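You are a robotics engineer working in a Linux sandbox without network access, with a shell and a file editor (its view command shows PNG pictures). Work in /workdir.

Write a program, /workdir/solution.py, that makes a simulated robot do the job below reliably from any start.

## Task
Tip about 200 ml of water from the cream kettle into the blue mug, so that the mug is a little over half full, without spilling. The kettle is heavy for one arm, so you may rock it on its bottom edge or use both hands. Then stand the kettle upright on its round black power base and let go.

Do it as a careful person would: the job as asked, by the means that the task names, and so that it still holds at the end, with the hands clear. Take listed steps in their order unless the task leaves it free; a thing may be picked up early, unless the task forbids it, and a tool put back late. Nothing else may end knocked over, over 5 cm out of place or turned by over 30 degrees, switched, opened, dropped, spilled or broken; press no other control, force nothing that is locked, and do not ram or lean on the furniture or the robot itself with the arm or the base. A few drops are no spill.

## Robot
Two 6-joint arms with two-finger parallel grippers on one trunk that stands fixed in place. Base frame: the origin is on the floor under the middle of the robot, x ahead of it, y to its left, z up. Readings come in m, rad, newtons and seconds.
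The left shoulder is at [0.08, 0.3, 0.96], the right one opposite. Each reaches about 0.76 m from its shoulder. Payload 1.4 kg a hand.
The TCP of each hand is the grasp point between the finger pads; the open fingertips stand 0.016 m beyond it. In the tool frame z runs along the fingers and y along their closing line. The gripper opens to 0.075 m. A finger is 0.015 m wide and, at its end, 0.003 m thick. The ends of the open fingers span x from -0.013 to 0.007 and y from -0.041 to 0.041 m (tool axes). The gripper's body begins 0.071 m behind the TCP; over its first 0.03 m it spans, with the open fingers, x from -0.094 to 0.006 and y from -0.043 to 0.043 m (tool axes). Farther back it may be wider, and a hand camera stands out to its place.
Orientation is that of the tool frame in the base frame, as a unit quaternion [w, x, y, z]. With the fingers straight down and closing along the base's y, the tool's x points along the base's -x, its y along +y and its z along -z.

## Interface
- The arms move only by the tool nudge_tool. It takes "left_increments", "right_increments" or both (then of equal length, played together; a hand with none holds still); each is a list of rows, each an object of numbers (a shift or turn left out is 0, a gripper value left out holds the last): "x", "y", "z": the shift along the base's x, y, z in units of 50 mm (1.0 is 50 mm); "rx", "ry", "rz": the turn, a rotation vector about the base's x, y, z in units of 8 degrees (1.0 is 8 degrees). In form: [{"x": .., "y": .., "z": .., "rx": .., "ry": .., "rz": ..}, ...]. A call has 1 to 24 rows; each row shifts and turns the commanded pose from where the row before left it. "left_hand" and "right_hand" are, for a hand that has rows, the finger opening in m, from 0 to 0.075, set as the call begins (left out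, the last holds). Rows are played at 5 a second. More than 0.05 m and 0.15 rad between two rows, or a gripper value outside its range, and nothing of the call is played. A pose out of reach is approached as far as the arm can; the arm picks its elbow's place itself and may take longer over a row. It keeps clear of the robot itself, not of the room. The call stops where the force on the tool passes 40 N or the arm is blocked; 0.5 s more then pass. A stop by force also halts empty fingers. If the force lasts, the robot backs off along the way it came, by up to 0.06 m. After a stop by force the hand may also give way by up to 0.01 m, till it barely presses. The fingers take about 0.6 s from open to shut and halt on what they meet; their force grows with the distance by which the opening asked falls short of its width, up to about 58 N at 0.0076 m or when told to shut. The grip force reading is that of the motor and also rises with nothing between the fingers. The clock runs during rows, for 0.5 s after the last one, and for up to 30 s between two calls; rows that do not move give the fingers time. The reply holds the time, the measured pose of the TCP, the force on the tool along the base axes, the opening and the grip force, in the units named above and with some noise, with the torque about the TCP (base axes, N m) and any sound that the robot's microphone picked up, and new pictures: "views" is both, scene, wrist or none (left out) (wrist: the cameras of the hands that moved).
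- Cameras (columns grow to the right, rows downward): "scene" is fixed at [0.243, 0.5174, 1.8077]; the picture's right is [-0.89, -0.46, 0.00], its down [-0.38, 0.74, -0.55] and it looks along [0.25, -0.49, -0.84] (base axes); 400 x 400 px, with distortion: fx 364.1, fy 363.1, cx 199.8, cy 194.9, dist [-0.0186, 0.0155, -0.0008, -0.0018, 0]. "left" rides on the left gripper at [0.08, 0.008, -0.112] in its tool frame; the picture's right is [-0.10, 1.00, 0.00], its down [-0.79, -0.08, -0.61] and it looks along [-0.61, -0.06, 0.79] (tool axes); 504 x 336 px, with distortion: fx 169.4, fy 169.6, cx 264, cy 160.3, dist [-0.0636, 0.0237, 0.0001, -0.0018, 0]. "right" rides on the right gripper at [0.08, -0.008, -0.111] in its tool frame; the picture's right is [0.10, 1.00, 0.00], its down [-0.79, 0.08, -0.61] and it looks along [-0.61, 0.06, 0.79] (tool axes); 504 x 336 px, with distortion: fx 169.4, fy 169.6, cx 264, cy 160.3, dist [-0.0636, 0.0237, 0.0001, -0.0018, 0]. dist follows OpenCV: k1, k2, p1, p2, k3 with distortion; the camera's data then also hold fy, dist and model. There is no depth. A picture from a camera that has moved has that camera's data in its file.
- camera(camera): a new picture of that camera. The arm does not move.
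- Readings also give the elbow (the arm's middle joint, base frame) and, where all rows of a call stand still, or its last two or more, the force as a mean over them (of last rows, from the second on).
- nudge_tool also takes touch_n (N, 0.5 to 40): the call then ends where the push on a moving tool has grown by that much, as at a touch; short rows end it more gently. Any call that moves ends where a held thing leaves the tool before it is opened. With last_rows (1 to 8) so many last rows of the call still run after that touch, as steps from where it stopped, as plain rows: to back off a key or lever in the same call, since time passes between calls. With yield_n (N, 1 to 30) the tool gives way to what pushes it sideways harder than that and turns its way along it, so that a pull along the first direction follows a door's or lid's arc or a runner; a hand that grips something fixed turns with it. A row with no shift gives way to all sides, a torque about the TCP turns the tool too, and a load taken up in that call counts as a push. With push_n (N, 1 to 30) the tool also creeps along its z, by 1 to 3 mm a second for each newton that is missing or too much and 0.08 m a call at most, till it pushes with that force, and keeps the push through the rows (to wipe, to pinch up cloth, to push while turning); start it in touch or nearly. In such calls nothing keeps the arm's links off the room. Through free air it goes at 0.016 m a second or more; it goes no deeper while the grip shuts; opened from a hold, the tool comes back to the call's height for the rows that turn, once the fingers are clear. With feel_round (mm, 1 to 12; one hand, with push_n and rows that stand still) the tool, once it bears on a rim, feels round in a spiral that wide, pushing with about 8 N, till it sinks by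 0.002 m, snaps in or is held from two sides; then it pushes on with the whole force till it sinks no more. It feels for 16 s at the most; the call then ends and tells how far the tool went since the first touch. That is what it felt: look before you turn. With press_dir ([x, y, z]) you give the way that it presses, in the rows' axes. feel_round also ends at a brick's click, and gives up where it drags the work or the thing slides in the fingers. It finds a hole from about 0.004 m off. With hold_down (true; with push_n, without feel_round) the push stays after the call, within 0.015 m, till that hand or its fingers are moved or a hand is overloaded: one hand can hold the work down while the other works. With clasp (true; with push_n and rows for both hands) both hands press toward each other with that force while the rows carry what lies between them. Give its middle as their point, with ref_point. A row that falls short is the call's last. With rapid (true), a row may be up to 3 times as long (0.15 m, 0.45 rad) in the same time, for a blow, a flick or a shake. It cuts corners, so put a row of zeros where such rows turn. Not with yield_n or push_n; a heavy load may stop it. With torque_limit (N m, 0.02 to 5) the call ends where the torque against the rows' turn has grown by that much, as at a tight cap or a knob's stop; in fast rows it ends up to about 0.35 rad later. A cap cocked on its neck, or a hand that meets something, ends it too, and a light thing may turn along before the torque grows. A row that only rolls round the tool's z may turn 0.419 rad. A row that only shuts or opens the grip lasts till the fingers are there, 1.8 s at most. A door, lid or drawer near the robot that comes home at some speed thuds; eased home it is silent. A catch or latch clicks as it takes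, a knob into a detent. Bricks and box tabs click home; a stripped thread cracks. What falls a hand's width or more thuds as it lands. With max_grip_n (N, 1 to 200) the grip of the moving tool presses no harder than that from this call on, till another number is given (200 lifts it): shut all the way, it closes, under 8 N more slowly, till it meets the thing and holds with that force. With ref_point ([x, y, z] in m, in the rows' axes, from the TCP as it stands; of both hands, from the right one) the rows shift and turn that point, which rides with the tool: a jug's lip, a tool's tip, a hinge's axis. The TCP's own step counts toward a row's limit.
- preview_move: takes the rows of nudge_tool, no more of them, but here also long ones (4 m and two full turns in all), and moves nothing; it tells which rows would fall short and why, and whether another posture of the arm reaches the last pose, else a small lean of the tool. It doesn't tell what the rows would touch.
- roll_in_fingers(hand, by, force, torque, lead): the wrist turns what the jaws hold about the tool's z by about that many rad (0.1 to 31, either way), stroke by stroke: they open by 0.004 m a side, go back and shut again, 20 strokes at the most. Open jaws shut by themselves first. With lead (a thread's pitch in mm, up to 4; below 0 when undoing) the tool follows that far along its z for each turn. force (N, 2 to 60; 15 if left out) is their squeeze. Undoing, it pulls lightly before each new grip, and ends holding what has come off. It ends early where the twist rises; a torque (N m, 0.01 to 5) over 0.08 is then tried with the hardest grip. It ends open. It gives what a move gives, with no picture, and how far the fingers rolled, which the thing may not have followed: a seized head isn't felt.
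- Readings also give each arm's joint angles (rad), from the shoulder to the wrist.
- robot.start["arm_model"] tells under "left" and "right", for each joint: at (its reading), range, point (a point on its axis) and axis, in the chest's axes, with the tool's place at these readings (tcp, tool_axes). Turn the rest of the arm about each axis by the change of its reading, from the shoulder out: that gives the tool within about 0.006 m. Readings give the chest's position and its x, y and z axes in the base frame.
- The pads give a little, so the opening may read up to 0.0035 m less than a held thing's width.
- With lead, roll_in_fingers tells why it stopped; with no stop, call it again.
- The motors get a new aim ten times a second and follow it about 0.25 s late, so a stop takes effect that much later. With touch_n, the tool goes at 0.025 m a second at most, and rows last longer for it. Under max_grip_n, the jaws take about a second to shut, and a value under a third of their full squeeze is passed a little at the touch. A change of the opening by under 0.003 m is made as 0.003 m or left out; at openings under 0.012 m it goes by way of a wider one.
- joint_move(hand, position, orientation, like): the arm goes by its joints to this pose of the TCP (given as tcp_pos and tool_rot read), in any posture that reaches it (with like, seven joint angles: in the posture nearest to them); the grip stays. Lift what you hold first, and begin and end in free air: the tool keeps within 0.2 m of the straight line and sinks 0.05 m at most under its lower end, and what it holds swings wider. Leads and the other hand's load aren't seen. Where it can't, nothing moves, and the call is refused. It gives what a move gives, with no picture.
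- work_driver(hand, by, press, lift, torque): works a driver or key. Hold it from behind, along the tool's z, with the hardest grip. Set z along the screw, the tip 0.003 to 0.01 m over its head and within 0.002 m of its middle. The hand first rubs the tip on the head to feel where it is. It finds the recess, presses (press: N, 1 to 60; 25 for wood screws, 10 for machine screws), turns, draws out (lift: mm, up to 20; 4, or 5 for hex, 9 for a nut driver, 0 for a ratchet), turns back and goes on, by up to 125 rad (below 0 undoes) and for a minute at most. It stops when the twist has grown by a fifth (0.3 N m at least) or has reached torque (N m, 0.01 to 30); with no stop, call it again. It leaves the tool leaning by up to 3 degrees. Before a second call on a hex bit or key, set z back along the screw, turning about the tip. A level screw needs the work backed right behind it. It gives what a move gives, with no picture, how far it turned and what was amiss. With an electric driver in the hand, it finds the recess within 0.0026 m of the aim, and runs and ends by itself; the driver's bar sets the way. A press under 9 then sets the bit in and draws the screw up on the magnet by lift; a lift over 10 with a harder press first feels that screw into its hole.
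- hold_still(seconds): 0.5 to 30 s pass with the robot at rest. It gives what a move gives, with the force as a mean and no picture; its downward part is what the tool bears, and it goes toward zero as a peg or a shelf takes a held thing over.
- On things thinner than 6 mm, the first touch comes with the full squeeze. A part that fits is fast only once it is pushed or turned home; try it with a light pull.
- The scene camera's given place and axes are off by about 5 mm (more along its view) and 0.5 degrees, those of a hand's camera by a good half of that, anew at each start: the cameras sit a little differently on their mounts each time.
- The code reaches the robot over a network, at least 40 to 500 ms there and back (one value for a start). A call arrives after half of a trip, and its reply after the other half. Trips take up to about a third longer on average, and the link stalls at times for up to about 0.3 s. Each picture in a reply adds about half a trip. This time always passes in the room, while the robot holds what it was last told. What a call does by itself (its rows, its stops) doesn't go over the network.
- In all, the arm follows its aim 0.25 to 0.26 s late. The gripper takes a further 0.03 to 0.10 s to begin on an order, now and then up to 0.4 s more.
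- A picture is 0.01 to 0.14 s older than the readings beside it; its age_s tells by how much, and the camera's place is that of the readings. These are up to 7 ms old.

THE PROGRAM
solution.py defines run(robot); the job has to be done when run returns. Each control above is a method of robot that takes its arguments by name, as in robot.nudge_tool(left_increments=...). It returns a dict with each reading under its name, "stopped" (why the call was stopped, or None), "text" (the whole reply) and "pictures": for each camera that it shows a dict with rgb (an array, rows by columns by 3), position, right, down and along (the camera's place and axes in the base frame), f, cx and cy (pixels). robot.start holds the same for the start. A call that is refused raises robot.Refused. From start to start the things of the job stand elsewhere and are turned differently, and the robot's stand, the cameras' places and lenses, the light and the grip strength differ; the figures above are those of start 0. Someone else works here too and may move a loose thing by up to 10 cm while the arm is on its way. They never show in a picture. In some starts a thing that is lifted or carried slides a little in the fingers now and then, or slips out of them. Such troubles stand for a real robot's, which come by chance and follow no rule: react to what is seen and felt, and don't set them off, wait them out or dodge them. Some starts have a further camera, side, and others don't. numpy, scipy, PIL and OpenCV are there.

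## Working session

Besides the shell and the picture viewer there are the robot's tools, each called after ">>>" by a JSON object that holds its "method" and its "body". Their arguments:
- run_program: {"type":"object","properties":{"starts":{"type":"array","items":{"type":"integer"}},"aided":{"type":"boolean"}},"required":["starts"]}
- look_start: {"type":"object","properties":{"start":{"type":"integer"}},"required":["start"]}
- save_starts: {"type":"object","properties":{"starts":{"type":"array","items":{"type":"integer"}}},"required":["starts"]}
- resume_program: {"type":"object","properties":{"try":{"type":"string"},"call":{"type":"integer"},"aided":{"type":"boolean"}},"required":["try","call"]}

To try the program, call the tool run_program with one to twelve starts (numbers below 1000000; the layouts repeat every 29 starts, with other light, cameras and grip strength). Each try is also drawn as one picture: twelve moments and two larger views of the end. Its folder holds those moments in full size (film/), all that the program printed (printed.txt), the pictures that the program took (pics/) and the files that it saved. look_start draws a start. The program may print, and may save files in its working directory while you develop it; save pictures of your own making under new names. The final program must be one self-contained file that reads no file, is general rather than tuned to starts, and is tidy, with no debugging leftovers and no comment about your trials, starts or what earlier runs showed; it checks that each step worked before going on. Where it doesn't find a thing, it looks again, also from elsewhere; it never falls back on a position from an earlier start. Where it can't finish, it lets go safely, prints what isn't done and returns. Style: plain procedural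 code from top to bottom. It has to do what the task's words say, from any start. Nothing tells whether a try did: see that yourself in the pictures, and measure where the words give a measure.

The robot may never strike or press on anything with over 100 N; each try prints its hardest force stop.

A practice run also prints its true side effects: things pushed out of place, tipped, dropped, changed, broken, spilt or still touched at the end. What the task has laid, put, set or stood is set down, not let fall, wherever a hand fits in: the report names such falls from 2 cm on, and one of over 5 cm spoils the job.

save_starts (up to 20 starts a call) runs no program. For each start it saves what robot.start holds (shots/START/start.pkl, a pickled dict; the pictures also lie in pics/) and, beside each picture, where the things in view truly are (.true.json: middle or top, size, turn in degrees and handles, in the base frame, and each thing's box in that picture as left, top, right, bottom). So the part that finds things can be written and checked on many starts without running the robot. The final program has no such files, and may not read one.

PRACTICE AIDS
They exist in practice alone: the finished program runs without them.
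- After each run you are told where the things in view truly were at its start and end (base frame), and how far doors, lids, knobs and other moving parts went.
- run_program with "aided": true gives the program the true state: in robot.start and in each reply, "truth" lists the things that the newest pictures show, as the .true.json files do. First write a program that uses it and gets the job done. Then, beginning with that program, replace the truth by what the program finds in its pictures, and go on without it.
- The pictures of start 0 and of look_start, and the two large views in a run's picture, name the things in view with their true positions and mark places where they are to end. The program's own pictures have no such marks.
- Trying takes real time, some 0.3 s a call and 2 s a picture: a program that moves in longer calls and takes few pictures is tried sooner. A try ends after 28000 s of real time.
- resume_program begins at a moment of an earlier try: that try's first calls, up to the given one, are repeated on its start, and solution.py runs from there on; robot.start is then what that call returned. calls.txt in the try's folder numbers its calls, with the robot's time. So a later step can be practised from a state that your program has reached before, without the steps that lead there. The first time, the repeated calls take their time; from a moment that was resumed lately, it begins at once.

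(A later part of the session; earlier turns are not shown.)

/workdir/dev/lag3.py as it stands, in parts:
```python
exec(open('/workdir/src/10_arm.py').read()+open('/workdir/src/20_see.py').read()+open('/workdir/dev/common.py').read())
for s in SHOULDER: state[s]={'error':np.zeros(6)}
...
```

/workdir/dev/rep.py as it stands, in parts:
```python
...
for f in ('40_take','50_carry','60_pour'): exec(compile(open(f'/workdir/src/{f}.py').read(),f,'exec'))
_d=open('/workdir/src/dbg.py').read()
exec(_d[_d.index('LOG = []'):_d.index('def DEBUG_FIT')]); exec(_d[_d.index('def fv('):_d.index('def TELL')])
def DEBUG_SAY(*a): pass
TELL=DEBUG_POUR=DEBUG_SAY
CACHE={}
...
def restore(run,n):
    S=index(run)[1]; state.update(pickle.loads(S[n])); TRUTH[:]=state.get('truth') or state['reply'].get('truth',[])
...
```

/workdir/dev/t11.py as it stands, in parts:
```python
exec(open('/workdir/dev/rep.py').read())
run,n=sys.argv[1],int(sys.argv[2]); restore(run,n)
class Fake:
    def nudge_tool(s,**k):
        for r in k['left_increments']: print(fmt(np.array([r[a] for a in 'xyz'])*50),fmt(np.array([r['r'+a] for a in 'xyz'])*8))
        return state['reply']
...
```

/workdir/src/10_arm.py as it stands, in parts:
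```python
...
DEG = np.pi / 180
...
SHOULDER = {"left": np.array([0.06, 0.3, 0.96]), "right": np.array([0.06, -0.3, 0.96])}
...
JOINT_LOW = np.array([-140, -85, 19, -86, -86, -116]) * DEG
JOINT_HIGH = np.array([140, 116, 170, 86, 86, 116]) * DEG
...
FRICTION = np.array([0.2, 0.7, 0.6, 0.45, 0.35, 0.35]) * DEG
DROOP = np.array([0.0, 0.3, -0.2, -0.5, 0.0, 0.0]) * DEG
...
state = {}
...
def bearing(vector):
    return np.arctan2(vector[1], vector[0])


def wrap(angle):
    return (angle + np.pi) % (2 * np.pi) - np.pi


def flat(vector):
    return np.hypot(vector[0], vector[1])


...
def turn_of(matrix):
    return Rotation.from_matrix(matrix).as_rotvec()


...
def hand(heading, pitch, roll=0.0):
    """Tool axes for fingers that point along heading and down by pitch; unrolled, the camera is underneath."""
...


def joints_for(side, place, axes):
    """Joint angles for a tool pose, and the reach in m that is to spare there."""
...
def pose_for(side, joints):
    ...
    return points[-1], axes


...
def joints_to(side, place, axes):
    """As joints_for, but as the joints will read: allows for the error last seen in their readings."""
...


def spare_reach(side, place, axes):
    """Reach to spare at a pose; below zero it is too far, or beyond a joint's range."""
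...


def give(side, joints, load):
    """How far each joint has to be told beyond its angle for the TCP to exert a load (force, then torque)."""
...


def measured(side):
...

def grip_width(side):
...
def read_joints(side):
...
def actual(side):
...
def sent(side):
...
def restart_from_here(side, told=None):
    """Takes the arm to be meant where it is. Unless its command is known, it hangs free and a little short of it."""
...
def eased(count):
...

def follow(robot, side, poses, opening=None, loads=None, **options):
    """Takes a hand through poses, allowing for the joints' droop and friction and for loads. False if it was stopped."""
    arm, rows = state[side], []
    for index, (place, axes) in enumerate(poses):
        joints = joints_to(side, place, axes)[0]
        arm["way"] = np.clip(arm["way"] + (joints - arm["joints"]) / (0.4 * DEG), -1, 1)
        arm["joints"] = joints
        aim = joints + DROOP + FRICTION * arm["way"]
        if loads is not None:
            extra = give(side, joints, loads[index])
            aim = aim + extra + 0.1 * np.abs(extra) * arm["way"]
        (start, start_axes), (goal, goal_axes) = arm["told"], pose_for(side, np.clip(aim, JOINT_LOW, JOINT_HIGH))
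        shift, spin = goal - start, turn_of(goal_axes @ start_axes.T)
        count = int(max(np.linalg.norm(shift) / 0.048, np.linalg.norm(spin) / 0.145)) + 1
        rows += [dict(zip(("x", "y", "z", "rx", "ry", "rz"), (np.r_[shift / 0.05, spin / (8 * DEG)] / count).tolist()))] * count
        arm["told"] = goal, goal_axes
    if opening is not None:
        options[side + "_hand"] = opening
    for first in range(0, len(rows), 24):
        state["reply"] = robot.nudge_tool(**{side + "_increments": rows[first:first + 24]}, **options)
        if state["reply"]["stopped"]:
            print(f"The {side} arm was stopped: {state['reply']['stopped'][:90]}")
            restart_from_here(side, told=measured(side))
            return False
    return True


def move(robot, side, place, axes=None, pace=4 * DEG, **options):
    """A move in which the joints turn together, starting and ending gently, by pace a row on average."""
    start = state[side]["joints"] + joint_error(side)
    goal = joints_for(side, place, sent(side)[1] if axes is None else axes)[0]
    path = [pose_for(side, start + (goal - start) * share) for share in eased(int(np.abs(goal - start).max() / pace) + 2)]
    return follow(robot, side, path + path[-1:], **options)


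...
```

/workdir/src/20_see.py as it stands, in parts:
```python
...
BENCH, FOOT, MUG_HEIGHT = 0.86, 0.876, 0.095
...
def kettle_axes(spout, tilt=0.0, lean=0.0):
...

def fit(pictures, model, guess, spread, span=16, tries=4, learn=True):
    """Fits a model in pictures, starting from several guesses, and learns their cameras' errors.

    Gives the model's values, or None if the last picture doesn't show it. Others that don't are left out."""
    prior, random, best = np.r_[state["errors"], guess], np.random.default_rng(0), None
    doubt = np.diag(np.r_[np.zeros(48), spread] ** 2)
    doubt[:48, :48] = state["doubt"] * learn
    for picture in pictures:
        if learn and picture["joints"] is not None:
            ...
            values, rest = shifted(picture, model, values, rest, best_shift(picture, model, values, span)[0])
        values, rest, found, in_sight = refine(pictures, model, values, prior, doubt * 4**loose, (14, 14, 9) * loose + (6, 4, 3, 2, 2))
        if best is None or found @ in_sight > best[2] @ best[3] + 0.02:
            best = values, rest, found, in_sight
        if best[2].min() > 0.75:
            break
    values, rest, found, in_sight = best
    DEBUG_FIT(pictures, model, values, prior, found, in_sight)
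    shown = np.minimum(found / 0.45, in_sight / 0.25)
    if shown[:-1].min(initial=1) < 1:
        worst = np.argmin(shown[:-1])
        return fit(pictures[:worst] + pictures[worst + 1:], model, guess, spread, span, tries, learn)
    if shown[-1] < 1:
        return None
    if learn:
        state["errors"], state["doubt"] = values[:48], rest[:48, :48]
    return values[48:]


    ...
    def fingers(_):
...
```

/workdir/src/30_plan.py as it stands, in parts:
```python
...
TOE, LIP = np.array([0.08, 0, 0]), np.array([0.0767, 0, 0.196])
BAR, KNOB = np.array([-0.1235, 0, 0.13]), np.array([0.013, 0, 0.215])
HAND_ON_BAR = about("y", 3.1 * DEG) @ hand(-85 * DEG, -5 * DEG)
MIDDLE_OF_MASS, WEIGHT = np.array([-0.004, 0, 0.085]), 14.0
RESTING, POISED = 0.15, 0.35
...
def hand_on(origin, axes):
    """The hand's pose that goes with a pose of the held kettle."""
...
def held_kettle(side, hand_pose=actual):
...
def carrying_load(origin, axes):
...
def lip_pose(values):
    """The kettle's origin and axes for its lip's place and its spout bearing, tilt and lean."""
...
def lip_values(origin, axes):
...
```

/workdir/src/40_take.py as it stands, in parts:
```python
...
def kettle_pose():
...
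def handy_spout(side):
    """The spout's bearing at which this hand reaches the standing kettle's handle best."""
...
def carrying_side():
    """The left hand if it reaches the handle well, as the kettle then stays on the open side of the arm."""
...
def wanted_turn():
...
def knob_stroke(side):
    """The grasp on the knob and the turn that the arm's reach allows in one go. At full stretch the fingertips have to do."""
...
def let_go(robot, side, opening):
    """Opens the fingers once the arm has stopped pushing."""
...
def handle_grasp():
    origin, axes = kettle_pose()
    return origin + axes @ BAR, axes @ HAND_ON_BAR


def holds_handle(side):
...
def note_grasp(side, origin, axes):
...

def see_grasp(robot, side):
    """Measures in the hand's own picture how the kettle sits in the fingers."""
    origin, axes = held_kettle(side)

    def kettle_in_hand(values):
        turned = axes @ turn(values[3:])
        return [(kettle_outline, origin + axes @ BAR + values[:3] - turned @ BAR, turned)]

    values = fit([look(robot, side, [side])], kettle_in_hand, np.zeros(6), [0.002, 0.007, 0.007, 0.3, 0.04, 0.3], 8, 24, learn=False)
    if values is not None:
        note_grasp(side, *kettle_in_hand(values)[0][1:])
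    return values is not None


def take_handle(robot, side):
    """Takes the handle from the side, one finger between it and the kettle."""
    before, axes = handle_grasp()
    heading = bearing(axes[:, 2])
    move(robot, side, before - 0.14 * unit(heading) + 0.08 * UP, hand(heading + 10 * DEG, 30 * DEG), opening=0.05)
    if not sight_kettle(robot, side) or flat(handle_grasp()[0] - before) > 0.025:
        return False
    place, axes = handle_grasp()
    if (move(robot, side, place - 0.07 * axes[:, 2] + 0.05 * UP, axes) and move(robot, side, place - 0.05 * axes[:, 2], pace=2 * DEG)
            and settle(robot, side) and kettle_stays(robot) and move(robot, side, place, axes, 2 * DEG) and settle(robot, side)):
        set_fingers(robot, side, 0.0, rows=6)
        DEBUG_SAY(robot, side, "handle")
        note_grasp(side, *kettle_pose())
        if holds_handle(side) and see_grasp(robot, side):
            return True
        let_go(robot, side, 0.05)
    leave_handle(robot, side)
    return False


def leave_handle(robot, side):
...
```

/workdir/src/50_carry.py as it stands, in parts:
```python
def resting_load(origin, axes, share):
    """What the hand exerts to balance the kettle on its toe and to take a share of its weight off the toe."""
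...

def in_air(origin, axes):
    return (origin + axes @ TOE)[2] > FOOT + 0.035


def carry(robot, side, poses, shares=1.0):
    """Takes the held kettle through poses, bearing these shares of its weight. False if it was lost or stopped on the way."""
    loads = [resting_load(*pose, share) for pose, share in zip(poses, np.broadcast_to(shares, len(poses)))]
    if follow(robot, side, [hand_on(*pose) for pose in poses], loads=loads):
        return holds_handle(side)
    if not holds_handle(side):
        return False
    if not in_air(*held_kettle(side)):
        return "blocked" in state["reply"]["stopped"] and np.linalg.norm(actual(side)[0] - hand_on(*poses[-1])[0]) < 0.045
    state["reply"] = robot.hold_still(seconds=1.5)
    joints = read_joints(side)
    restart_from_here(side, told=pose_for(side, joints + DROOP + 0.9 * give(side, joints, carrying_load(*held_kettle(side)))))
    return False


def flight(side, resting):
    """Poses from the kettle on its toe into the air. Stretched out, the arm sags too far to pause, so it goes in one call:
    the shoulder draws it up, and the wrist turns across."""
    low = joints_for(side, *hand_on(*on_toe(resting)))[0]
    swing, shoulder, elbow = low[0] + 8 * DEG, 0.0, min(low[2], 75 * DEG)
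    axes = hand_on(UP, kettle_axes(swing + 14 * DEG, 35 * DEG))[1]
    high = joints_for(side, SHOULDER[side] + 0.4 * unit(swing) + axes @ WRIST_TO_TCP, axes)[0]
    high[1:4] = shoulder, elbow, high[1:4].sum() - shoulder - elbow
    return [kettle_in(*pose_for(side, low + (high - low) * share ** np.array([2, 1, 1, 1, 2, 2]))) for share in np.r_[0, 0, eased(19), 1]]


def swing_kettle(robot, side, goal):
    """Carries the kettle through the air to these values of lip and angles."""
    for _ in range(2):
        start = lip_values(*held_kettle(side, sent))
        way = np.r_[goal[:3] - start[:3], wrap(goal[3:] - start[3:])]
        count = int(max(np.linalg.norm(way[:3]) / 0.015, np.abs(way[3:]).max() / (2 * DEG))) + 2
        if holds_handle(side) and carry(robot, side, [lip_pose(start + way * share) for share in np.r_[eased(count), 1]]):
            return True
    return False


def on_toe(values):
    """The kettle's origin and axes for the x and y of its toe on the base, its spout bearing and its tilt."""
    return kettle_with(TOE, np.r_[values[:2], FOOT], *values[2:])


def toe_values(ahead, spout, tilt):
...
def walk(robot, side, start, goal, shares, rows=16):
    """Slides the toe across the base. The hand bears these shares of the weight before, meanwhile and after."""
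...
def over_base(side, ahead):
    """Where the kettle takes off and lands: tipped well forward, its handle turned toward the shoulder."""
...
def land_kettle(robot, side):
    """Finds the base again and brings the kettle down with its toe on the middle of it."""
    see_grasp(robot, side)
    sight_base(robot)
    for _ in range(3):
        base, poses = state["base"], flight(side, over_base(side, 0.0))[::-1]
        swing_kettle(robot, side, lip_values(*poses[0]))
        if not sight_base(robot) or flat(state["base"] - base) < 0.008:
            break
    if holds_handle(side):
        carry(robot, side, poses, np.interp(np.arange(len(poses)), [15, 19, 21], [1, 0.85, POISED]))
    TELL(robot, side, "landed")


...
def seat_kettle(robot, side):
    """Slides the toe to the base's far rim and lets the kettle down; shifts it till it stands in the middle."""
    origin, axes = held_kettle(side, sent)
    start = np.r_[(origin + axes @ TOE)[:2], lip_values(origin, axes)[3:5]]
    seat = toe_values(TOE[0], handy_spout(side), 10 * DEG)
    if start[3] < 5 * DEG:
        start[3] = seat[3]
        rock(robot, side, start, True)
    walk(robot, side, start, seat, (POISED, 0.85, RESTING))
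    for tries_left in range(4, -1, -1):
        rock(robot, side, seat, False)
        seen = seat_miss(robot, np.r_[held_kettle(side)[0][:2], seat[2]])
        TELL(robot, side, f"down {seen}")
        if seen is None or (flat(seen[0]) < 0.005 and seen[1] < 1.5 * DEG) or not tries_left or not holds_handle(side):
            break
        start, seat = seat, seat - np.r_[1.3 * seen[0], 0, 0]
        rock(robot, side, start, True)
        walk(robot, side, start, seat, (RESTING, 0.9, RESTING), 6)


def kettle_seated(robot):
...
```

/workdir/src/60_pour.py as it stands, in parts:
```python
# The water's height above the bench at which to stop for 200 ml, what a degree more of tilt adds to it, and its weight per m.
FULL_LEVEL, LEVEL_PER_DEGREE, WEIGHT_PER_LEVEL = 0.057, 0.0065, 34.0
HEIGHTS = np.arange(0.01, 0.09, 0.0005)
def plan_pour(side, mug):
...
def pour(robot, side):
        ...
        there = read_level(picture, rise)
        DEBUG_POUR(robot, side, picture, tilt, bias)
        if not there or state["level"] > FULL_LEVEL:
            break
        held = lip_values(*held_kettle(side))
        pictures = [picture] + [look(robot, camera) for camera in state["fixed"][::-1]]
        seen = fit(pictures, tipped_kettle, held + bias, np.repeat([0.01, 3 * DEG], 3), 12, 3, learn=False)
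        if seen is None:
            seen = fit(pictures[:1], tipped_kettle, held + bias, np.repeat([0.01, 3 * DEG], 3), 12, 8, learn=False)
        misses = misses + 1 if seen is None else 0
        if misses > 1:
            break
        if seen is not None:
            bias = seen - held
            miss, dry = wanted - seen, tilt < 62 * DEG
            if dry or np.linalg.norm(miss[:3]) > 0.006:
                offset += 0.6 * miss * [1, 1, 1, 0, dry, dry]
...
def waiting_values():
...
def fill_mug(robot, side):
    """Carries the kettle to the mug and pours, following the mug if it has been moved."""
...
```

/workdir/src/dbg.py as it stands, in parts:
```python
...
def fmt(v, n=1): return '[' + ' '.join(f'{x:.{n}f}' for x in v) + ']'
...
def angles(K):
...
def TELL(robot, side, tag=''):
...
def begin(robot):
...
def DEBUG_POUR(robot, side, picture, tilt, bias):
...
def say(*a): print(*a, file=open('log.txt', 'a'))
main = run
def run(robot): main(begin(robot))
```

```bash
cd /workdir && cp -r src src_c10 && python - <<'EOF'
import re
def sub(path, old, new, count=1):
    s=open(path).read(); assert old in s, (path, old[:60]); open(path,'w').write(s.replace(old,new,count))

s=open('src/10_arm.py').read()
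a=s.index('def follow('); b=s.index('def move(')
new='''def aim_for(side, place, axes, load=None):
    """What to tell a hand next for it to come to a pose, allowing for the joints' droop and friction and for a load."""
    arm, joints = state[side], joints_to(side, place, axes)[0]
    arm["way"] = np.clip(arm["way"] + (joints - arm["joints"]) / (0.4 * DEG), -1, 1)
    arm["joints"] = joints
    extra = np.zeros(6) if load is None else give(side, joints, load)
    return pose_for(side, np.clip(joints + DROOP + extra + (FRICTION + 0.1 * np.abs(extra)) * arm["way"], JOINT_LOW, JOINT_HIGH))


def went_through(side, reply):
    state["reply"] = reply
    if reply["stopped"]:
        print(f"The {side} arm {reply['stopped'][:80]}")
        restart_from_here(side, told=measured(side))
    return not reply["stopped"]


def follow(robot, side, poses, opening=None, loads=None, **options):
    """Takes a hand through poses, a row or more for each. False if it was stopped."""
    rows = []
    for index, pose in enumerate(poses):
        (start, start_axes), (goal, goal_axes) = state[side]["told"], aim_for(side, *pose, loads and loads[index])
        shift, spin = goal - start, turn_of(goal_axes @ start_axes.T)
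        count = int(max(np.linalg.norm(shift) / 0.048, np.linalg.norm(spin) / 0.145)) + 1
        rows += [dict(zip(("x", "y", "z", "rx", "ry", "rz"), (np.r_[shift / 0.05, spin / (8 * DEG)] / count).tolist()))] * count
        state[side]["told"] = goal, goal_axes
    if opening is not None:
        options[side + "_hand"] = opening
    return all(went_through(side, robot.nudge_tool(**{side + "_increments": rows[first:first + 24]}, **options))
               for first in range(0, len(rows), 24))


def step(robot, side, pose, load):
    """A short move under load. It goes by the joints, as rows count as blocked where the arm rests far below its command."""
    place, axes = aim_for(side, *pose, load)
    try:
        reply = robot.joint_move(hand=side, position=place.tolist(), orientation=Rotation.from_matrix(axes).as_quat()[[3, 0, 1, 2]].tolist(),
                                 like=list(state["reply"][side + "_joint angles"]))
    except robot.Refused as refusal:
        DEBUG_TEXT("refused", refusal)
        return follow(robot, side, [pose], loads=[load])
    state[side]["told"] = place, axes
    return went_through(side, reply)


'''
open('src/10_arm.py','w').write(s[:a]+new+s[b:])

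s=open('src/50_carry.py').read()
a=s.index('def in_air('); b=s.index('def flight(')
new='''def in_air(origin, axes):
    toe = origin + axes @ TOE
    return toe[2] > FOOT + 0.035 or flat(toe[:2] - state["base"]) > 0.14


def take_up_load(robot, side):
    """A stop drops the command to where the arm was, so it sags. Holds the kettle where it has got to."""
    pose, joints = held_kettle(side), read_joints(side)
    load = resting_load(*pose, 1.0 if in_air(*pose) else 0.0)
    restart_from_here(side, told=pose_for(side, joints + DROOP + 0.9 * give(side, joints, load)))
    step(robot, side, hand_on(*pose), load)


def carry(robot, side, poses, shares):
    """Takes the held kettle through poses, bearing these shares of its weight. False if it was lost or stopped far from the last."""
    loads = [resting_load(*pose, share) for pose, share in zip(poses, shares)]
    if not follow(robot, side, [hand_on(*pose) for pose in poses], loads=loads) and holds_handle(side):
        take_up_load(robot, side)
    return holds_handle(side) and np.linalg.norm(actual(side)[0] - hand_on(*poses[-1])[0]) < 0.06


'''
s=s[:a]+new+s[b:]
a=s.index('def swing_kettle('); b=s.index('def on_toe(')
new='''def swing_kettle(robot, side, goal):
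    """Carries the kettle through the air, in short steps, to these values of lip and angles. False if it was lost or stopped."""
    start = lip_values(*held_kettle(side, sent))
    way = np.r_[goal[:3] - start[:3], wrap(goal[3:] - start[3:])]
    count = int(max(np.linalg.norm(way[:3]) / 0.03, np.abs(way[3:]).max() / (5.1 * DEG))) + 1
    for share in np.arange(1, count + 1) / count:
        pose = lip_pose(start + way * share)
        if not holds_handle(side):
            break
        if not step(robot, side, hand_on(*pose), carrying_load(*pose)) and holds_handle(side):
            take_up_load(robot, side)
            return False
    return holds_handle(side)


'''
s=s[:a]+new+s[b:]
open('src/50_carry.py','w').write(s)
sub('src/50_carry.py','''    """Poses from the kettle on its toe into the air. Stretched out, the arm sags too far to pause, so it goes in one call:
    the shoulder draws it up, and the wrist turns across."""''','''    """Poses from the kettle on its toe into the air: first the shoulder draws it up, then the wrist turns across."""''')
sub('src/50_carry.py','np.r_[0, 0, eased(19), 1]]','np.r_[0, 0, eased(21)[:19]]]')
sub('src/50_carry.py','[15, 19, 21], [1, 0.85, POISED]','[14, 18, 20], [1, 0.85, POISED]')
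sub('src/50_carry.py','flat(seen[0]) < 0.005 and','flat(seen[0]) < 0.0068 and')
sub('src/30_plan.py','BAR, KNOB = np.array([-0.1235, 0, 0.13])','BAR, KNOB = np.array([-0.1236, 0, 0.128])')
sub('src/40_take.py','return origin + axes @ BAR, axes @ HAND_ON_BAR','return origin + axes @ (BAR + 0.003 * HAND_ON_BAR[:, 2]), axes @ HAND_ON_BAR')
sub('src/20_see.py','def fit(pictures, model, guess, spread, span=16, tries=4, learn=True):','def fit(pictures, model, guess, spread, span=16, tries=4, learn=True, least=0.45):')
sub('src/20_see.py','found / 0.45, in_sight','found / least, in_sight')
sub('src/20_see.py','span, tries, learn)\n','span, tries, learn, least)\n')
sub('src/40_take.py','''    """Measures in the hand's own picture how the kettle sits in the fingers."""
    origin, axes = held_kettle(side)
''','''    """Measures in the hand's own picture how the kettle sits in the fingers. Gives the angle by which it has slipped."""
    (origin, axes), before = held_kettle(side), state["grasp"][1]
''')
sub('src/40_take.py','''8, 24, learn=False)
    if values is not None:
        note_grasp(side, *kettle_in_hand(values)[0][1:])
    return values is not None
''','''8, 24, False, 0.55)
    if values is not None:
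        note_grasp(side, *kettle_in_hand(values)[0][1:])
    return np.linalg.norm(turn_of(state["grasp"][1] @ before.T))
''')
sub('src/40_take.py','''        if holds_handle(side) and see_grasp(robot, side):
''','''        if holds_handle(side) and see_grasp(robot, side) < 8 * DEG:
''')
sub('src/60_pour.py','''        see_grasp(robot, side)
        if sight_mug''','''        if see_grasp(robot, side) > 6 * DEG:
            plan_pour(side, state["mug"])
            swing_kettle(robot, side, waiting_values())
        if sight_mug''')
sub('src/60_pour.py','= 0.057, 0.0065','= 0.055, 0.0065')
sub('src/60_pour.py','''seen = fit(pictures[:1], tipped_kettle, held + bias, np.repeat([0.01, 3 * DEG], 3), 12, 8, learn=False)''','''seen = fit(pictures[:1], tipped_kettle, held + bias, np.repeat([0.02, 7 * DEG], 3), 24, 12, learn=False)''')
open('src/dbg.py','a').write('')
s=open('src/dbg.py').read(); s=s.replace("main = run\n","DEBUG_TEXT = say\nmain = run\n"); open('src/dbg.py','w').write(s)
sub('dev/rep.py','TELL=DEBUG_POUR=','DEBUG_TEXT=TELL=DEBUG_POUR=')
EOF
cat > dev/e43.py <<'EOF'
def run(robot):
    robot = begin(robot); side='left'
    def show(tag):
        TELL(robot,side,tag); r=state['reply']; A=measured(side)[1]
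        say('     ',f"g{r[side+'_gripper_force']:.0f} Mtool{fmt(np.array(r[side+'_moment'])@A,2)} told-q{fmt((joints_for(side,*state[side]['told'])[0]-read_joints(side))/DEG)}")
    def peek():
        g=state['grasp']; see_grasp(robot,side); state['grasp']=g
    origin, axes = kettle_pose()
    rocked = np.r_[(origin + axes @ TOE)[:2], state["kettle"][2], 9 * DEG]
    show('start')
    for a,b in ((0,0.33),(0.33,0.66),(0.66,1)):
        shares=np.r_[np.linspace(a,b,4)[1:],b]
        carry(robot, side, [on_toe(rocked * [1, 1, 1, s]) for s in shares], RESTING * shares); show(f'rock {b}'); peek()
    p=on_toe(rocked); t0=state['reply']['clock']
    ok=step(robot,side,hand_on(*p),resting_load(*p,RESTING)); show(f"jm on toe {ok} {state['reply']['clock']-t0:.1f}")
    drawn = over_base(side, -0.05); poses = flight(side, drawn)
    walk(robot, side, rocked, drawn, (RESTING, 0.55, POISED)); show('walked'); peek()
    carry(robot, side, poses, np.interp(np.arange(len(poses)), [-1, 2], [POISED, 1])); show('lifted'); peek()
    fill_mug(robot, side)
    land_kettle(robot, side)
    seat_kettle(robot, side)
    let_go(robot, side, 0.05)
    leave_handle(robot, side)
    say('level',state['level'],kettle_seated(robot))
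EOF
sh dev/mk.sh e43 060_start2 87
```

```text
(no output)
```

>>> {"method": "resume_program", "body": {"try": "060_start2", "call": 87, "aided": true}}

```text
start 2: the program ran to its end; ended at 338 s after 139 calls; force stops 0; side effects: none; picture: runs/064_start2/film.png
truly, at the start (base frame, m): kettle middle [0.794, 0.068, 0.974], turned -45.0 degrees; mug middle [0.451, -0.103, 0.907], turned 45.0 degrees; kettle base middle [0.772, 0.091, 0.871], turned -45.0 degrees; ukulele middle [0.779, -0.41, 0.894], turned -137.0 degrees; cleaning sponge middle [0.587, -0.007, 0.875]; plug middle [0.511, 0.61, 0.886], turned -45.0 degrees; tap head middle [0.585, 0.514, 1.009], turned to 0.0 degrees (shut 0.0, open 85.0); ukulele a string middle [0.757, -0.412, 0.929], slid to -0.0 (shut 0.0, open 0.003); ukulele e string middle [0.765, -0.404, 0.929], slid to -0.0 (shut 0.0, open 0.003); ukulele c string middle [0.774, -0.397, 0.929], slid to -0.0 (shut 0.0, open 0.003); ukulele g string middle [0.782, -0.389, 0.929], slid to -0.0 (shut 0.0, open 0.003); picks drawer middle [0.748, -0.242, 0.66], slid to 0.0 (shut 0.0, open 0.35); bench tuner middle [0.82, -0.24, 0.87], turned -45.0 degrees; kettle switch middle [0.743, -0.017, 0.898], turned to 0.0 degrees (shut 0.0, open 14.0)
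truly, at the end (base frame, m): kettle middle [0.752, 0.066, 0.974], turned -140.0 degrees; mug middle [0.451, -0.103, 0.907], turned 45.0 degrees; kettle base middle [0.773, 0.09, 0.871], turned -45.0 degrees; kettle lid middle [0.774, 0.083, 1.075], turned to -0.0 degrees (shut 0.0, open 82.0); kettle switch middle [0.671, 0.123, 0.898], turned to 0.0 degrees (shut 0.0, open 14.0); cleaning sponge middle [0.587, -0.007, 0.875]; metronome rod middle [0.863, -0.169, 0.99], turned to -0.0 degrees (shut -30.0, open 30.0); metronome run knob middle [0.829, -0.161, 0.896], turned to 0.0 degrees (shut 0.0, open 90.0); string packet middle [0.916, 0.166, 1.304], turned -45.0 degrees; string packet middle [0.916, 0.166, 1.312], turned -46.0 degrees; metronome middle [0.889, -0.143, 0.965], turned -45.0 degrees; string packet middle [0.916, 0.166, 1.32], turned -47.0 degrees; mug middle [0.997, 0.078, 0.907], turned 15.0 degrees; metronome tempo knob middle [0.871, -0.204, 0.896], turned to 135.0 degrees (shut 0.0, open 270.0); bench tuner middle [0.82, -0.24, 0.87], turned -45.0 degrees; ukulele middle [0.779, -0.41, 0.894], turned -137.0 degrees
truly, parts that move: tap head turns from 0 (shut) to 85 (open) degrees: 0 at the start, 0 to 0 on the way, 0 at the end; ukulele a string slides from 0 (shut) to 3 (open) mm: -0 at the start, -0 to -0 on the way, -0 at the end; ukulele e string slides from 0 (shut) to 3 (open) mm: -0 at the start, -0 to -0 on the way, -0 at the end; ukulele c string slides from 0 (shut) to 3 (open) mm: -0 at the start, -0 to -0 on the way, -0 at the end; ukulele g string slides from 0 (shut) to 3 (open) mm: -0 at the start, -0 to -0 on the way, -0 at the end; picks drawer slides from 0 (shut) to 350 (open) mm: 0 at the start, 0 to 0 on the way, 0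 at the end; kettle switch turns from 0 (shut) to 14 (open) degrees: 0 at the start, 0 to 0 on the way, 0 at the end; kettle lid turns from 0 (shut) to 82 (open) degrees: -0 at the start, -0 to -0 on the way, -0 at the end
The left arm stopped in row 22 (left hand): the arm was blocked; the commanded pose is now th
```

```bash
cd /workdir; grep -v "fit.*standing_\|fit.*tipped" runs/064_start2/log.txt | cut -c1-220; sed -n 100,150p runs/064_start2/calls.txt | tr '\n' ';' | cut -c1-1500
```

```text
start #88 t188 e[0 2 1] r[-0 -0 0] w22.7 lag7 F[-6 2 1] K[0.772 0.086] y-139 t0 B[0.772 0.090] y-45
    true [41.3 0.1 -0.0] true-held [8 -4 -0][-0.2 0.1 -0.0] toe [8 -4 -0] toe on base [77 -3 -0]
      g54 Mtool[-0.10 0.07 0.00] told-q[-0.3 1.1 -1.2 0.6 -0.1 0.2]
rock 0.33 #90 t189 e[1 3 -2] r[1 -1 1] w22.7 lag46 F[-8 -0 -5] K[0.776 0.087] y-139 t2 B[0.772 0.090] y-45
    true [41.2 1.9 0.3] true-held [8 -12 -3][-1.1 0.1 0.1] toe [7 -12 -3] toe on base [77 -4 -1]
      g54 Mtool[-0.08 -0.18 0.27] told-q[1.1 -0.8 -2.5 -3.5 1.3 -1.0]
  fit0 kettle_in le[0.8 2.1 -1.8 5.1 0.4 -1.1]q0.73/0.35 d[-2 2 -3 -3 -15 10]
rock 0.66 #93 t194 e[1 5 0] r[1 -1 0] w22.7 lag59 F[-9 1 -7] K[0.780 0.092] y-139 t5 B[0.772 0.090] y-45
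    true [41.0 5.0 0.2] true-held [7 -12 -4][-1.0 0.1 0.0] toe [7 -12 -4] toe on base [78 -3 -0]
      g54 Mtool[0.22 -0.35 0.01] told-q[1.0 -0.9 -3.1 -5.4 1.8 -0.3]
  fit1 kettle_in le[0.8 2.1 -1.8 5.1 0.4 -1.1]q0.64/0.35 d[-0 1 -2 11 -9 27]
rock 1 #96 t199 e[2 5 -1] r[1 -1 1] w22.7 lag59 F[-10 1 -4] K[0.785 0.096] y-139 t8 B[0.772 0.090] y-45
    true [41.6 7.9 0.3] true-held [7 -12 -4][-0.7 0.1 0.3] toe [6 -12 -4] toe on base [79 -3 -1]
      g54 Mtool[0.06 -0.26 0.02] told-q[1.0 -0.7 -3.4 -5.2 1.3 -0.1]
  fit2 kettle_in le[0.8 2.1 -1.8 5.1 0.4 -1.1]q0.60/0.36 d[-0 -0 -1 9 -4 32]
jm on toe True 3.9 #99 t203 e[3 5 -0] r[1 -1 1] w22.7 lag58 F[-10 1 -4] K[0.786 0.096] y-139 t8 B[0.772 0.090] y-45
    true [41.3 8.2 0.3] true-held [7 -13 -5][-1.0 0.3 0.1] toe [6 -13 -5] toe on base [79 -4 -2]
      g54 Mtool[-0.04 -0.06 0.06] told-q[1.0 -1.0 -2.7 -5.8 1.4 -0.1]
walked #102 t210 e[1 3 1] r[0 -0 0] w25.4 lag20 F[1 -1 1] K[0.709 0.075] y-162 t14 B[0.772 0.090] y-45
    true [17.0 13.5 4.9] true-held [8 -29 4][-5.2 -5.2 4.4] toe [19 -4 1] toe on base [-11 14 -1]
      g54 Mtool[-0.02 -0.25 0.03] told-q[0.7 -0.9 -0.2 -2.0 1.7 -0.1]
  fit3 kettle_in le[0.8 2.1 -1.8 5.1 0.4 -1.1]q0.59/0.38 d[0 -2 -13 173 -59 -42]
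lifted #105 t218 e[1 0 6] r[0 -2 0] w25.4 lag87 F[-5 0 -22] K[0.489 0.112] y-174 t35 B[0.772 0.090] y-45
    true [3.0 34.3 5.4] true-held [-2 -23 -24][-7.0 2.1 5.7] toe [-10 5 -20] toe on base [-276 49 205]
      g54 Mtool[-0.19 -0.16 -0.50] told-q[0.2 -4.9 -4.1 -12.3 0.6 2.0]
  fit4 kettle_in le[0.8 2.1 -1.8 5.1 0.4 -1.1]q0.70/0.38 d[-1 -3 -1 161 23 -6]
  fit5 kettle_in le[0.8 2.1 -1.8 5.1 0.4 -1.1]q0.60/0.39 d[-4 -3 -4 196 35 -95]
pour #128 t50.0 seen46.5 lip[-5 -1 251] lev-1.0:0.00 w23.0 true[-13 1 241]
pour #133 t55.0 seen54.5 lip[-12 5 196] lev-1.0:0.04 w23.0 true[-11 6 198]
pour #138 t60.0 seen60.5 lip[-14 3 182] lev-1.0:0.04 w22.7 true[-12 3 185]
pour #142 t62.0 seen62.7 lip[-14 1 176] lev-1.0:0.03 w22.7 true[-12 2 177]
pour #146 t64.0 seen63.8 lip[-12 -1 173] lev-1.0:0.03 w22.7 true[-8 1 172]
pour #150 t66.0 seen66.1 lip[-12 1 166] lev-1.0:0.03 w22.7 true[-9 1 168]
pour #154 t68.0 seen67.4 lip[-12 -2 160] lev-1.0:0.03 w22.7 true[-10 1 160]
pour #158 t70.0 seen68.5 lip[-10 1 154] lev-1.0:0.03 w22.7 true[-9 1 155]
pour #162 t72.0 seen71.1 lip[-11 0 148] lev-1.0:0.03 w22.7 true[-9 1 149]
pour #166 t74.0 seen72.1 lip[-8 -2 141] lev-1.0:0.08 w22.7 true[-7 -0 142]
pour #170 t76.0 seen75.0 lip[-13 0 136] lev16.0:0.10 w22.7 true[-13 1 137]
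pour #174 t77.3 seen75.9 lip[-13 -1 133] lev30.5:0.09 w22.7 true[-12 -1 134]
pour #178 t78.6 seen77.0 lip[-14 -3 132] lev38.5:0.13 w22.7 true[-13 -1 133]
pour #182 t79.9 seen78.3 lip[-15 -3 132] lev48.5:0.15 w22.7 true[-14 -2 133]
pour #186 t80.5 seen78.3 lip[-13 -1 131] lev55.5:0.13 w22.7 true[-12 -1 131]
pour #196 t0.0 seen39.2 lip[-10 5 298] lev58.0:0.26 w22.7 true[-12 3 292]
  fit38 kettle_in le[0.8 2.2 -1.8 5.0 0.4 -1.1]q0.67/0.39 d[1 -3 2 -1 -20 26]
  fit39 bare_base scq0.79/1.00 d[-0 0]
  fit40 bare_base scq0.79/1.00 d[-0 -0]
landed #215 t319 e[1 2 5] r[0 -3 1] w22.7 lag41 F[-8 2 -2] K[0.737 0.075] y-163 t21 B[0.772 0.090] y-45
    true [16.0 21.2 2.0] true-held [6 -20 -19][-3.6 2.3 2.7] toe [-5 -10 -16] toe on base [-0 -0 -3]
  fit41 resting_k siq0.60/0.98 scq0.79/0.62 d[1 -4 -15 4 -8 1 -2]
down (array([ 0.003, -0.004]), np.float64(0.009119680637833017)) #220 t328 e[1 -1 8] r[-0 -1 0] w22.7 lag18 F[1 -1 3] K[0.776 0.085] y-140 t0 B[0.773 0.090] y-45
    true [40.5 -0.0 -0.0] true-held [12 -10 -10][-1.3 0.4 1.0] toe [9 -8 -10] toe on base [80 -5 0]
  fit42 resting_k siq0.58/1.00 scq0.72/0.94 d[-0 2 -4 -3 6 -0 0]
level 0.058000000000000045 True
100 208.7 s nudge_tool;101 209.6 s joint_move;102 209.7 s camera;103 209.9 s camera;104 217.6 s nudge_tool;105 217.8 s camera;106 218.0 s camera;107 221.7 s joint_move;108 222.6 s joint_move;109 223.5 s joint_move;110 224.4 s joint_move;111 225.3 s joint_move;112 226.2 s joint_move;113 227.1 s joint_move;114 228.0 s joint_move;115 228.9 s joint_move;116 229.8 s joint_move;117 230.7 s joint_move;118 230.8 s camera;119 239.2 s joint_move;120 240.1 s joint_move;121 244.8 s nudge_tool;122 246.1 s nudge_tool;123 246.2 s camera;124 246.5 s camera;125 246.7 s camera;126 249.0 s joint_move;127 249.8 s joint_move;128 250.0 s camera;129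 250.2 s camera;130 250.5 s camera;131 252.8 s joint_move;132 253.7 s joint_move;133 253.8 s camera;134 254.1 s camera;135 254.4 s camera;136 256.2 s joint_move;137 257.1 s joint_move;138 257.3 s camera;139 257.6 s camera;140 257.8 s camera;141 259.2 s joint_move;142 259.4 s camera;143 259.7 s camera;144 260.0 s camera;145 261.7 s joint_move;146 261.8 s camera;147 262.1 s camera;148 262.3 s camera;149 264.1 s joint_move;150 264.2 s camera;
```

```bash
cd /workdir && cat > dev/t9.py <<'EOF'
exec(open('/workdir/dev/rep.py').read())
state.update(errors=np.zeros(48),grasp=(BAR,HAND_ON_BAR),weight=WEIGHT)
for name,(x,y,h) in dict(B3=(0.81,0.118,-90),B5=(0.76,-0.032,-90),B2=(0.76,0.018,-90)).items():
    state['kettle']=np.array([x,y,(h+180)*DEG,0,0]); state['base']=np.array([x,y]); state['carrier']=carrying_side()
    side=min(SHOULDER, key=lambda side: flat(kettle_pose()[0] - SHOULDER[side]))
    print(name,state['carrier'],side,'turn',wanted_turn()/DEG,'handle spare',[round(1000*spare_reach('left', *hand_on(np.r_[state["base"], FOOT], kettle_axes(handy_spout("left")+d*DEG)))) for d in (-20,-10,0,10,20,30)])
    p,A,ang=knob_stroke(side); knob=kettle_pose()[0]+kettle_pose()[1]@KNOB
    print('  stroke',ang/DEG,'short',np.linalg.norm(p-knob)*1000,'spare',spare_reach(side,p,A)*1000)
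    for sp in (90,75,60):
      knob=np.r_[x,y,FOOT]+kettle_axes(sp*DEG)@KNOB
      print('  spout',sp,[ (pitch,[round(1000*spare_reach(side,knob-0.012*hand(bearing(knob-SHOULDER[side])+d*DEG,pitch*DEG)[:,2],hand(bearing(knob-SHOULDER[side])+d*DEG,pitch*DEG)),1) for d in (0,6,10)]) for pitch in (-7,-10,-13)])
EOF
python dev/t9.py; python - <<'EOF'
import pickle
d=pickle.load(open('/workdir/shots/11/start.pkl','rb'))
for k,v in d['arm_model']['left'].items(): print(k, str(v)[:900])
EOF
ls shots | tr '\n' ' '
```

```text
B3 left left turn -45.64011302638285 handle spare [43, 50, 48, 38, 19, -7]
  stroke -16.0 short 9.00000000000001 spare -2.380670952835895
  spout 90 [(-7, [np.float64(2.7), np.float64(1.5), np.float64(-0.7)]), (-10, [np.float64(6.6), np.float64(5.4), np.float64(3.2)]), (-13, [np.float64(9.5), np.float64(8.3), np.float64(6.0)])]
  spout 75 [(-7, [np.float64(-0.5), np.float64(-1.7), np.float64(-3.9)]), (-10, [np.float64(3.4), np.float64(2.1), np.float64(-0.1)]), (-13, [np.float64(6.3), np.float64(5.0), np.float64(2.7)])]
  spout 60 [(-7, [np.float64(-3.7), np.float64(-5.0), np.float64(-7.2)]), (-10, [np.float64(0.1), np.float64(-1.1), np.float64(-3.3)]), (-13, [np.float64(3.0), np.float64(1.7), np.float64(-0.5)])]
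B5 left right turn -57.374317285220634 handle spare [40, 47, 45, 35, 16, -10]
  stroke -16.0 short 8.999999999999957 spare 11.529258986377355
  spout 90 [(-7, [np.float64(16.7), np.float64(15.4), np.float64(13.2)]), (-10, [np.float64(20.7), np.float64(19.4), np.float64(17.2)]), (-13, [np.float64(23.7), np.float64(22.4), np.float64(20.1)])]
  spout 75 [(-7, [np.float64(13.8), np.float64(12.6), np.float64(10.4)]), (-10, [np.float64(17.8), np.float64(16.5), np.float64(14.3)]), (-13, [np.float64(20.8), np.float64(19.5), np.float64(17.2)])]
  spout 60 [(-7, [np.float64(11.5), np.float64(10.2), np.float64(8.0)]), (-10, [np.float64(15.5), np.float64(14.2), np.float64(12.0)]), (-13, [np.float64(18.4), np.float64(17.1), np.float64(14.9)])]
B2 left left turn -53.94239291124662 handle spare [60, 67, 65, 55, 36, 10]
  stroke -16.0 short 6.0000000000000115 spare 12.819033404261603
  spout 90 [(-7, [np.float64(20.9), np.float64(19.6), np.float64(17.4)]), (-10, [np.float64(24.9), np.float64(23.6), np.float64(21.4)]), (-13, [np.float64(27.9), np.float64(26.6), np.float64(24.3)])]
  spout 75 [(-7, [np.float64(17.7), np.float64(16.4), np.float64(14.2)]), (-10, [np.float64(21.7), np.float64(20.4), np.float64(18.2)]), (-13, [np.float64(24.7), np.float64(23.4), np.float64(21.1)])]
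  spout 60 [(-7, [np.float64(14.4), np.float64(13.2), np.float64(11.0)]), (-10, [np.float64(18.4), np.float64(17.2), np.float64(14.9)]), (-13, [np.float64(21.4), np.float64(20.1), np.float64(17.8)])]
at [0.00454, 0.91176, 0.0, 0.88558, 1.34617, 1.57917, -0.00559]
range [[-2.58309, 3.01942], [-1.53589, 2.05949], [0.0, 0.0], [0.03491, 3.05433], [-1.53589, 1.53589], [0.03491, 3.10669], [-2.05949, 2.05949]]
point [[0.06, 0.3, -0.0409], [0.08, 0.2999, 0.0], [0.08, 0.2999, 0.0], [0.2887, 0.2989, 0.1617], [0.5409, 0.2978, 0.1651], [0.5803, 0.2976, 0.091], [0.5407, 0.2981, 0.0558]]
axis [[0.0, 0.0, -1.0], [0.0046, 1.0, 0.0], [0.0, 0.0, 0.0], [0.0046, 1.0, 0.0], [0.0046, 1.0, 0.0], [1.0, -0.0046, -0.002], [0.0019, -0.0084, 1.0]]
slides [False, False, False, False, False, False, False]
tcp [0.4965, 0.2996, -0.0751]
tool_axes [[-0.9999, 0.0102, 0.002], [0.0102, 0.9999, 0.0083], [-0.0019, 0.0084, -1.0]]
0 1 10 11 12 13 14 15 16 17 18 19 2 20 21 22 23 24 25 26 27 28 29 3 30 31 32 33 34 35 36 37 38 39 4 5 6 7 8 9 
```

```bash
cd /workdir && python - <<'EOF'
import pickle
exec(open('/workdir/dev/rep.py').read())
S=pickle.load(open('runs/060_start14/states.pkl','rb'))
for n in sorted(S):
    r=pickle.loads(S[n])['reply']
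    if r.get('stopped'):
        print(n,r['clock'],r['stopped'][:300]); 
        for k in range(n-3,n+3):
            restore('060_start14',k); print('  ',k,state['reply']['clock'],fmt(read_joints('right')/DEG),fmt(actual('right')[0],3),'sent',fmt(sent('right')[0],3),fmt(state['right']['joints']/DEG),fmt(state['reply']['right_force']),grip_width('right'))
        break
EOF
sed -n 38,64p runs/060_start14/calls.txt | tr '\n' ';'; grep "standing_m" runs/060_start14/log.txt | head -4 | cut -c1-200
```

```text
5 9.2 stopped in row 2 (right hand): the force on the tool passed its limit at 40 N (the readings are from after the stop); the commanded pose is now the measured one
   2 5.6 [0.5 51.2 51.2 76.6 0.5 -0.2] [0.498 -0.295 0.891] sent [0.498 -0.296 0.891] [0.4 51.3 51.0 76.7 0.5 -0.2] [-0.5 -0.8 -0.4] 0.075
   3 5.6 [0.5 51.2 51.2 76.6 0.5 -0.2] [0.498 -0.295 0.891] sent [0.498 -0.296 0.891] [0.4 51.3 51.0 76.7 0.5 -0.2] [-0.5 -0.8 -0.4] 0.075
   4 8.2 [0.5 55.5 23.5 70.9 0.5 -0.2] [0.609 -0.294 0.985] sent [0.488 -0.296 0.974] [0.4 56.5 21.6 100.9 0.5 -0.2] [-19.8 -0.3 -11.2] 0.075
   5 9.2 [0.4 56.3 26.9 67.4 0.5 -0.3] [0.615 -0.295 0.964] sent [0.281 -0.455 1.120] [-35.0 -20.0 94.3 65.8 -0.0 0.0] [9.1 -0.2 1.5] 0.075
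   6 9.2 [0.4 56.3 26.9 67.4 0.5 -0.3] [0.615 -0.295 0.964] sent [0.615 -0.295 0.964] [0.4 56.3 26.9 67.4 0.5 -0.3] [9.1 -0.2 1.5] 0.075
   7 9.2 [0.4 56.3 26.9 67.4 0.5 -0.3] [0.615 -0.295 0.964] sent [0.615 -0.295 0.964] [0.4 56.3 26.9 67.4 0.5 -0.3] [9.1 -0.2 1.5] 0.075
38 82.7 s nudge_tool;39 84.5 s nudge_tool;40 86.8 s nudge_tool;41 90.2 s nudge_tool;42 95.6 s nudge_tool;43 96.3 s nudge_tool;44 96.4 s camera;45 97.0 s camera;46 102.6 s nudge_tool;47 102.6 s camera;48 117.5 s nudge_tool;49 118.7 s nudge_tool;50 118.8 s camera;51 118.8 s camera;52 119.0 s camera;53 121.4 s nudge_tool;54 122.5 s nudge_tool;55 123.7 s nudge_tool;56 124.8 s nudge_tool;57 124.9 s camera;58 125.0 s camera;59 125.1 s camera;60 131.7 s nudge_tool;61 133.9 s nudge_tool;62 137.7 s nudge_tool;63 137.7 s camera;64 138.4 s camera;
```

```bash
cd /workdir && python - <<'EOF'
import pickle
exec(open('/workdir/dev/rep.py').read())
for k in range(29):
    d=pickle.load(open(f'shots/{k}/start.pkl','rb')); state['reply']=d; out=f"{k} {'S' if 'side' in d['pictures'] else '-'}"
    for s in ('left','right'):
        q=read_joints(s); p=pose_for(s,q-np.array([0,16,0,0,0,0])*DEG)[0]
        out+=f" {fmt(q/DEG,0)}{fmt(measured(s)[0],2)}->{fmt(p,2)}"
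    print(out)
print([ (k,'side' in pickle.load(open(f'shots/{k}/start.pkl','rb'))['pictures']) for k in range(29,40)])
EOF
```

```text
0 - [-0 27 93 60 0 0][0.40 0.30 0.89]->[0.41 0.30 0.98] [-0 27 93 61 -0 -0][0.39 -0.30 0.88]->[0.40 -0.30 0.97]
1 S [0 9 118 53 0 0][0.31 0.30 0.88]->[0.32 0.30 0.95] [-0 27 93 60 0 -0][0.40 -0.30 0.88]->[0.41 -0.30 0.97]
2 S [-0 8 118 53 0 0][0.31 0.30 0.89]->[0.32 0.30 0.95] [0 27 93 60 0 -0][0.40 -0.30 0.88]->[0.41 -0.30 0.98]
3 - [-0 8 118 54 -0 0][0.31 0.30 0.89]->[0.32 0.30 0.95] [-0 27 93 60 -0 -0][0.40 -0.30 0.88]->[0.41 -0.30 0.98]
4 S [-0 8 118 55 0 0][0.30 0.30 0.89]->[0.31 0.30 0.95] [-0 27 93 60 -0 -0][0.40 -0.30 0.88]->[0.40 -0.30 0.97]
5 S [0 8 118 54 -0 0][0.31 0.30 0.89]->[0.32 0.30 0.95] [0 27 93 60 -0 -0][0.39 -0.30 0.89]->[0.40 -0.30 0.97]
6 - [-0 27 93 60 0 0][0.40 0.30 0.88]->[0.41 0.30 0.98] [0 8 118 54 0 -0][0.31 -0.30 0.88]->[0.32 -0.30 0.95]
7 S [0 26 93 61 0 0][0.40 0.30 0.89]->[0.40 0.30 0.98] [-0 27 93 60 0 -0][0.40 -0.30 0.88]->[0.41 -0.30 0.98]
8 S [-0 26 92 62 -0 0][0.39 0.30 0.89]->[0.40 0.30 0.98] [-0 27 93 60 -0 -0][0.40 -0.30 0.88]->[0.41 -0.30 0.98]
9 S [0 8 118 54 -0 0][0.31 0.30 0.88]->[0.32 0.30 0.95] [-0 27 93 61 0 -0][0.39 -0.30 0.88]->[0.40 -0.30 0.97]
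10 S [0 27 93 60 0 0][0.40 0.30 0.89]->[0.41 0.30 0.98] [-0 52 51 77 0 -0][0.50 -0.30 0.89]->[0.50 -0.30 1.00]
11 - [-0 52 51 77 0 0][0.50 0.30 0.89]->[0.50 0.30 1.00] [0 8 119 54 0 -0][0.30 -0.30 0.88]->[0.32 -0.30 0.95]
12 S [0 8 118 54 0 0][0.31 0.30 0.89]->[0.32 0.30 0.95] [0 27 93 60 0 -0][0.40 -0.30 0.88]->[0.41 -0.30 0.97]
13 S [0 27 93 60 -0 0][0.40 0.30 0.89]->[0.41 0.30 0.98] [-0 8 118 53 -0 -0][0.31 -0.30 0.88]->[0.32 -0.30 0.95]
14 S [0 27 93 60 0 0][0.40 0.30 0.88]->[0.41 0.30 0.98] [0 51 51 77 0 -0][0.50 -0.30 0.89]->[0.50 -0.30 1.01]
15 S [-0 27 93 60 0 0][0.40 0.30 0.89]->[0.41 0.30 0.98] [0 52 51 77 -0 -0][0.50 -0.30 0.89]->[0.50 -0.30 1.00]
16 S [0 8 118 54 0 0][0.31 0.30 0.89]->[0.32 0.30 0.95] [-0 27 93 60 0 -0][0.40 -0.30 0.88]->[0.41 -0.30 0.97]
17 S [-0 5 87 87 0 0][0.31 0.30 1.03]->[0.28 0.30 1.09] [-36 1 91 88 -1 -36][0.24 -0.46 1.03]->[0.21 -0.45 1.09]
18 S [0 26 92 63 0 0][0.39 0.30 0.90]->[0.40 0.30 0.99] [-0 52 50 78 -0 -0][0.50 -0.30 0.89]->[0.50 -0.30 1.01]
19 S [0 8 118 54 0 0][0.31 0.30 0.88]->[0.32 0.30 0.95] [-0 27 94 60 0 -0][0.40 -0.30 0.88]->[0.40 -0.30 0.97]
20 S [-0 26 92 61 0 0][0.40 0.30 0.89]->[0.40 0.30 0.98] [0 52 50 78 -0 -0][0.50 -0.30 0.89]->[0.50 -0.30 1.01]
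21 S [-0 5 87 87 0 0][0.31 0.30 1.03]->[0.28 0.30 1.09] [-36 1 91 88 -0 -36][0.24 -0.46 1.03]->[0.21 -0.45 1.09]
22 S [0 8 118 55 -0 0][0.30 0.30 0.89]->[0.32 0.30 0.95] [0 26 93 60 -0 -0][0.40 -0.30 0.89]->[0.41 -0.30 0.98]
23 S [0 5 87 88 -0 0][0.31 0.30 1.03]->[0.28 0.30 1.09] [-36 1 91 88 -0 -36][0.24 -0.46 1.03]->[0.21 -0.45 1.09]
24 S [0 8 118 53 0 0][0.31 0.30 0.88]->[0.32 0.30 0.95] [0 27 93 60 0 -0][0.40 -0.30 0.88]->[0.41 -0.30 0.97]
25 S [-0 8 118 54 0 0][0.31 0.30 0.89]->[0.32 0.30 0.95] [0 27 93 60 -0 -0][0.40 -0.30 0.89]->[0.41 -0.30 0.98]
26 S [0 26 92 62 0 0][0.39 0.30 0.89]->[0.40 0.30 0.98] [-0 52 51 77 0 -0][0.50 -0.30 0.89]->[0.50 -0.30 1.00]
27 S [-0 5 88 87 -0 0][0.31 0.30 1.03]->[0.28 0.30 1.09] [-36 1 91 88 0 -36][0.24 -0.46 1.03]->[0.21 -0.44 1.09]
28 S [0 8 118 54 0 0][0.31 0.30 0.89]->[0.32 0.30 0.95] [0 27 93 60 0 -0][0.40 -0.30 0.88]->[0.41 -0.30 0.98]
[(29, True), (30, True), (31, True), (32, True), (33, True), (34, True), (35, False), (36, True), (37, True), (38, False), (39, True)]
```

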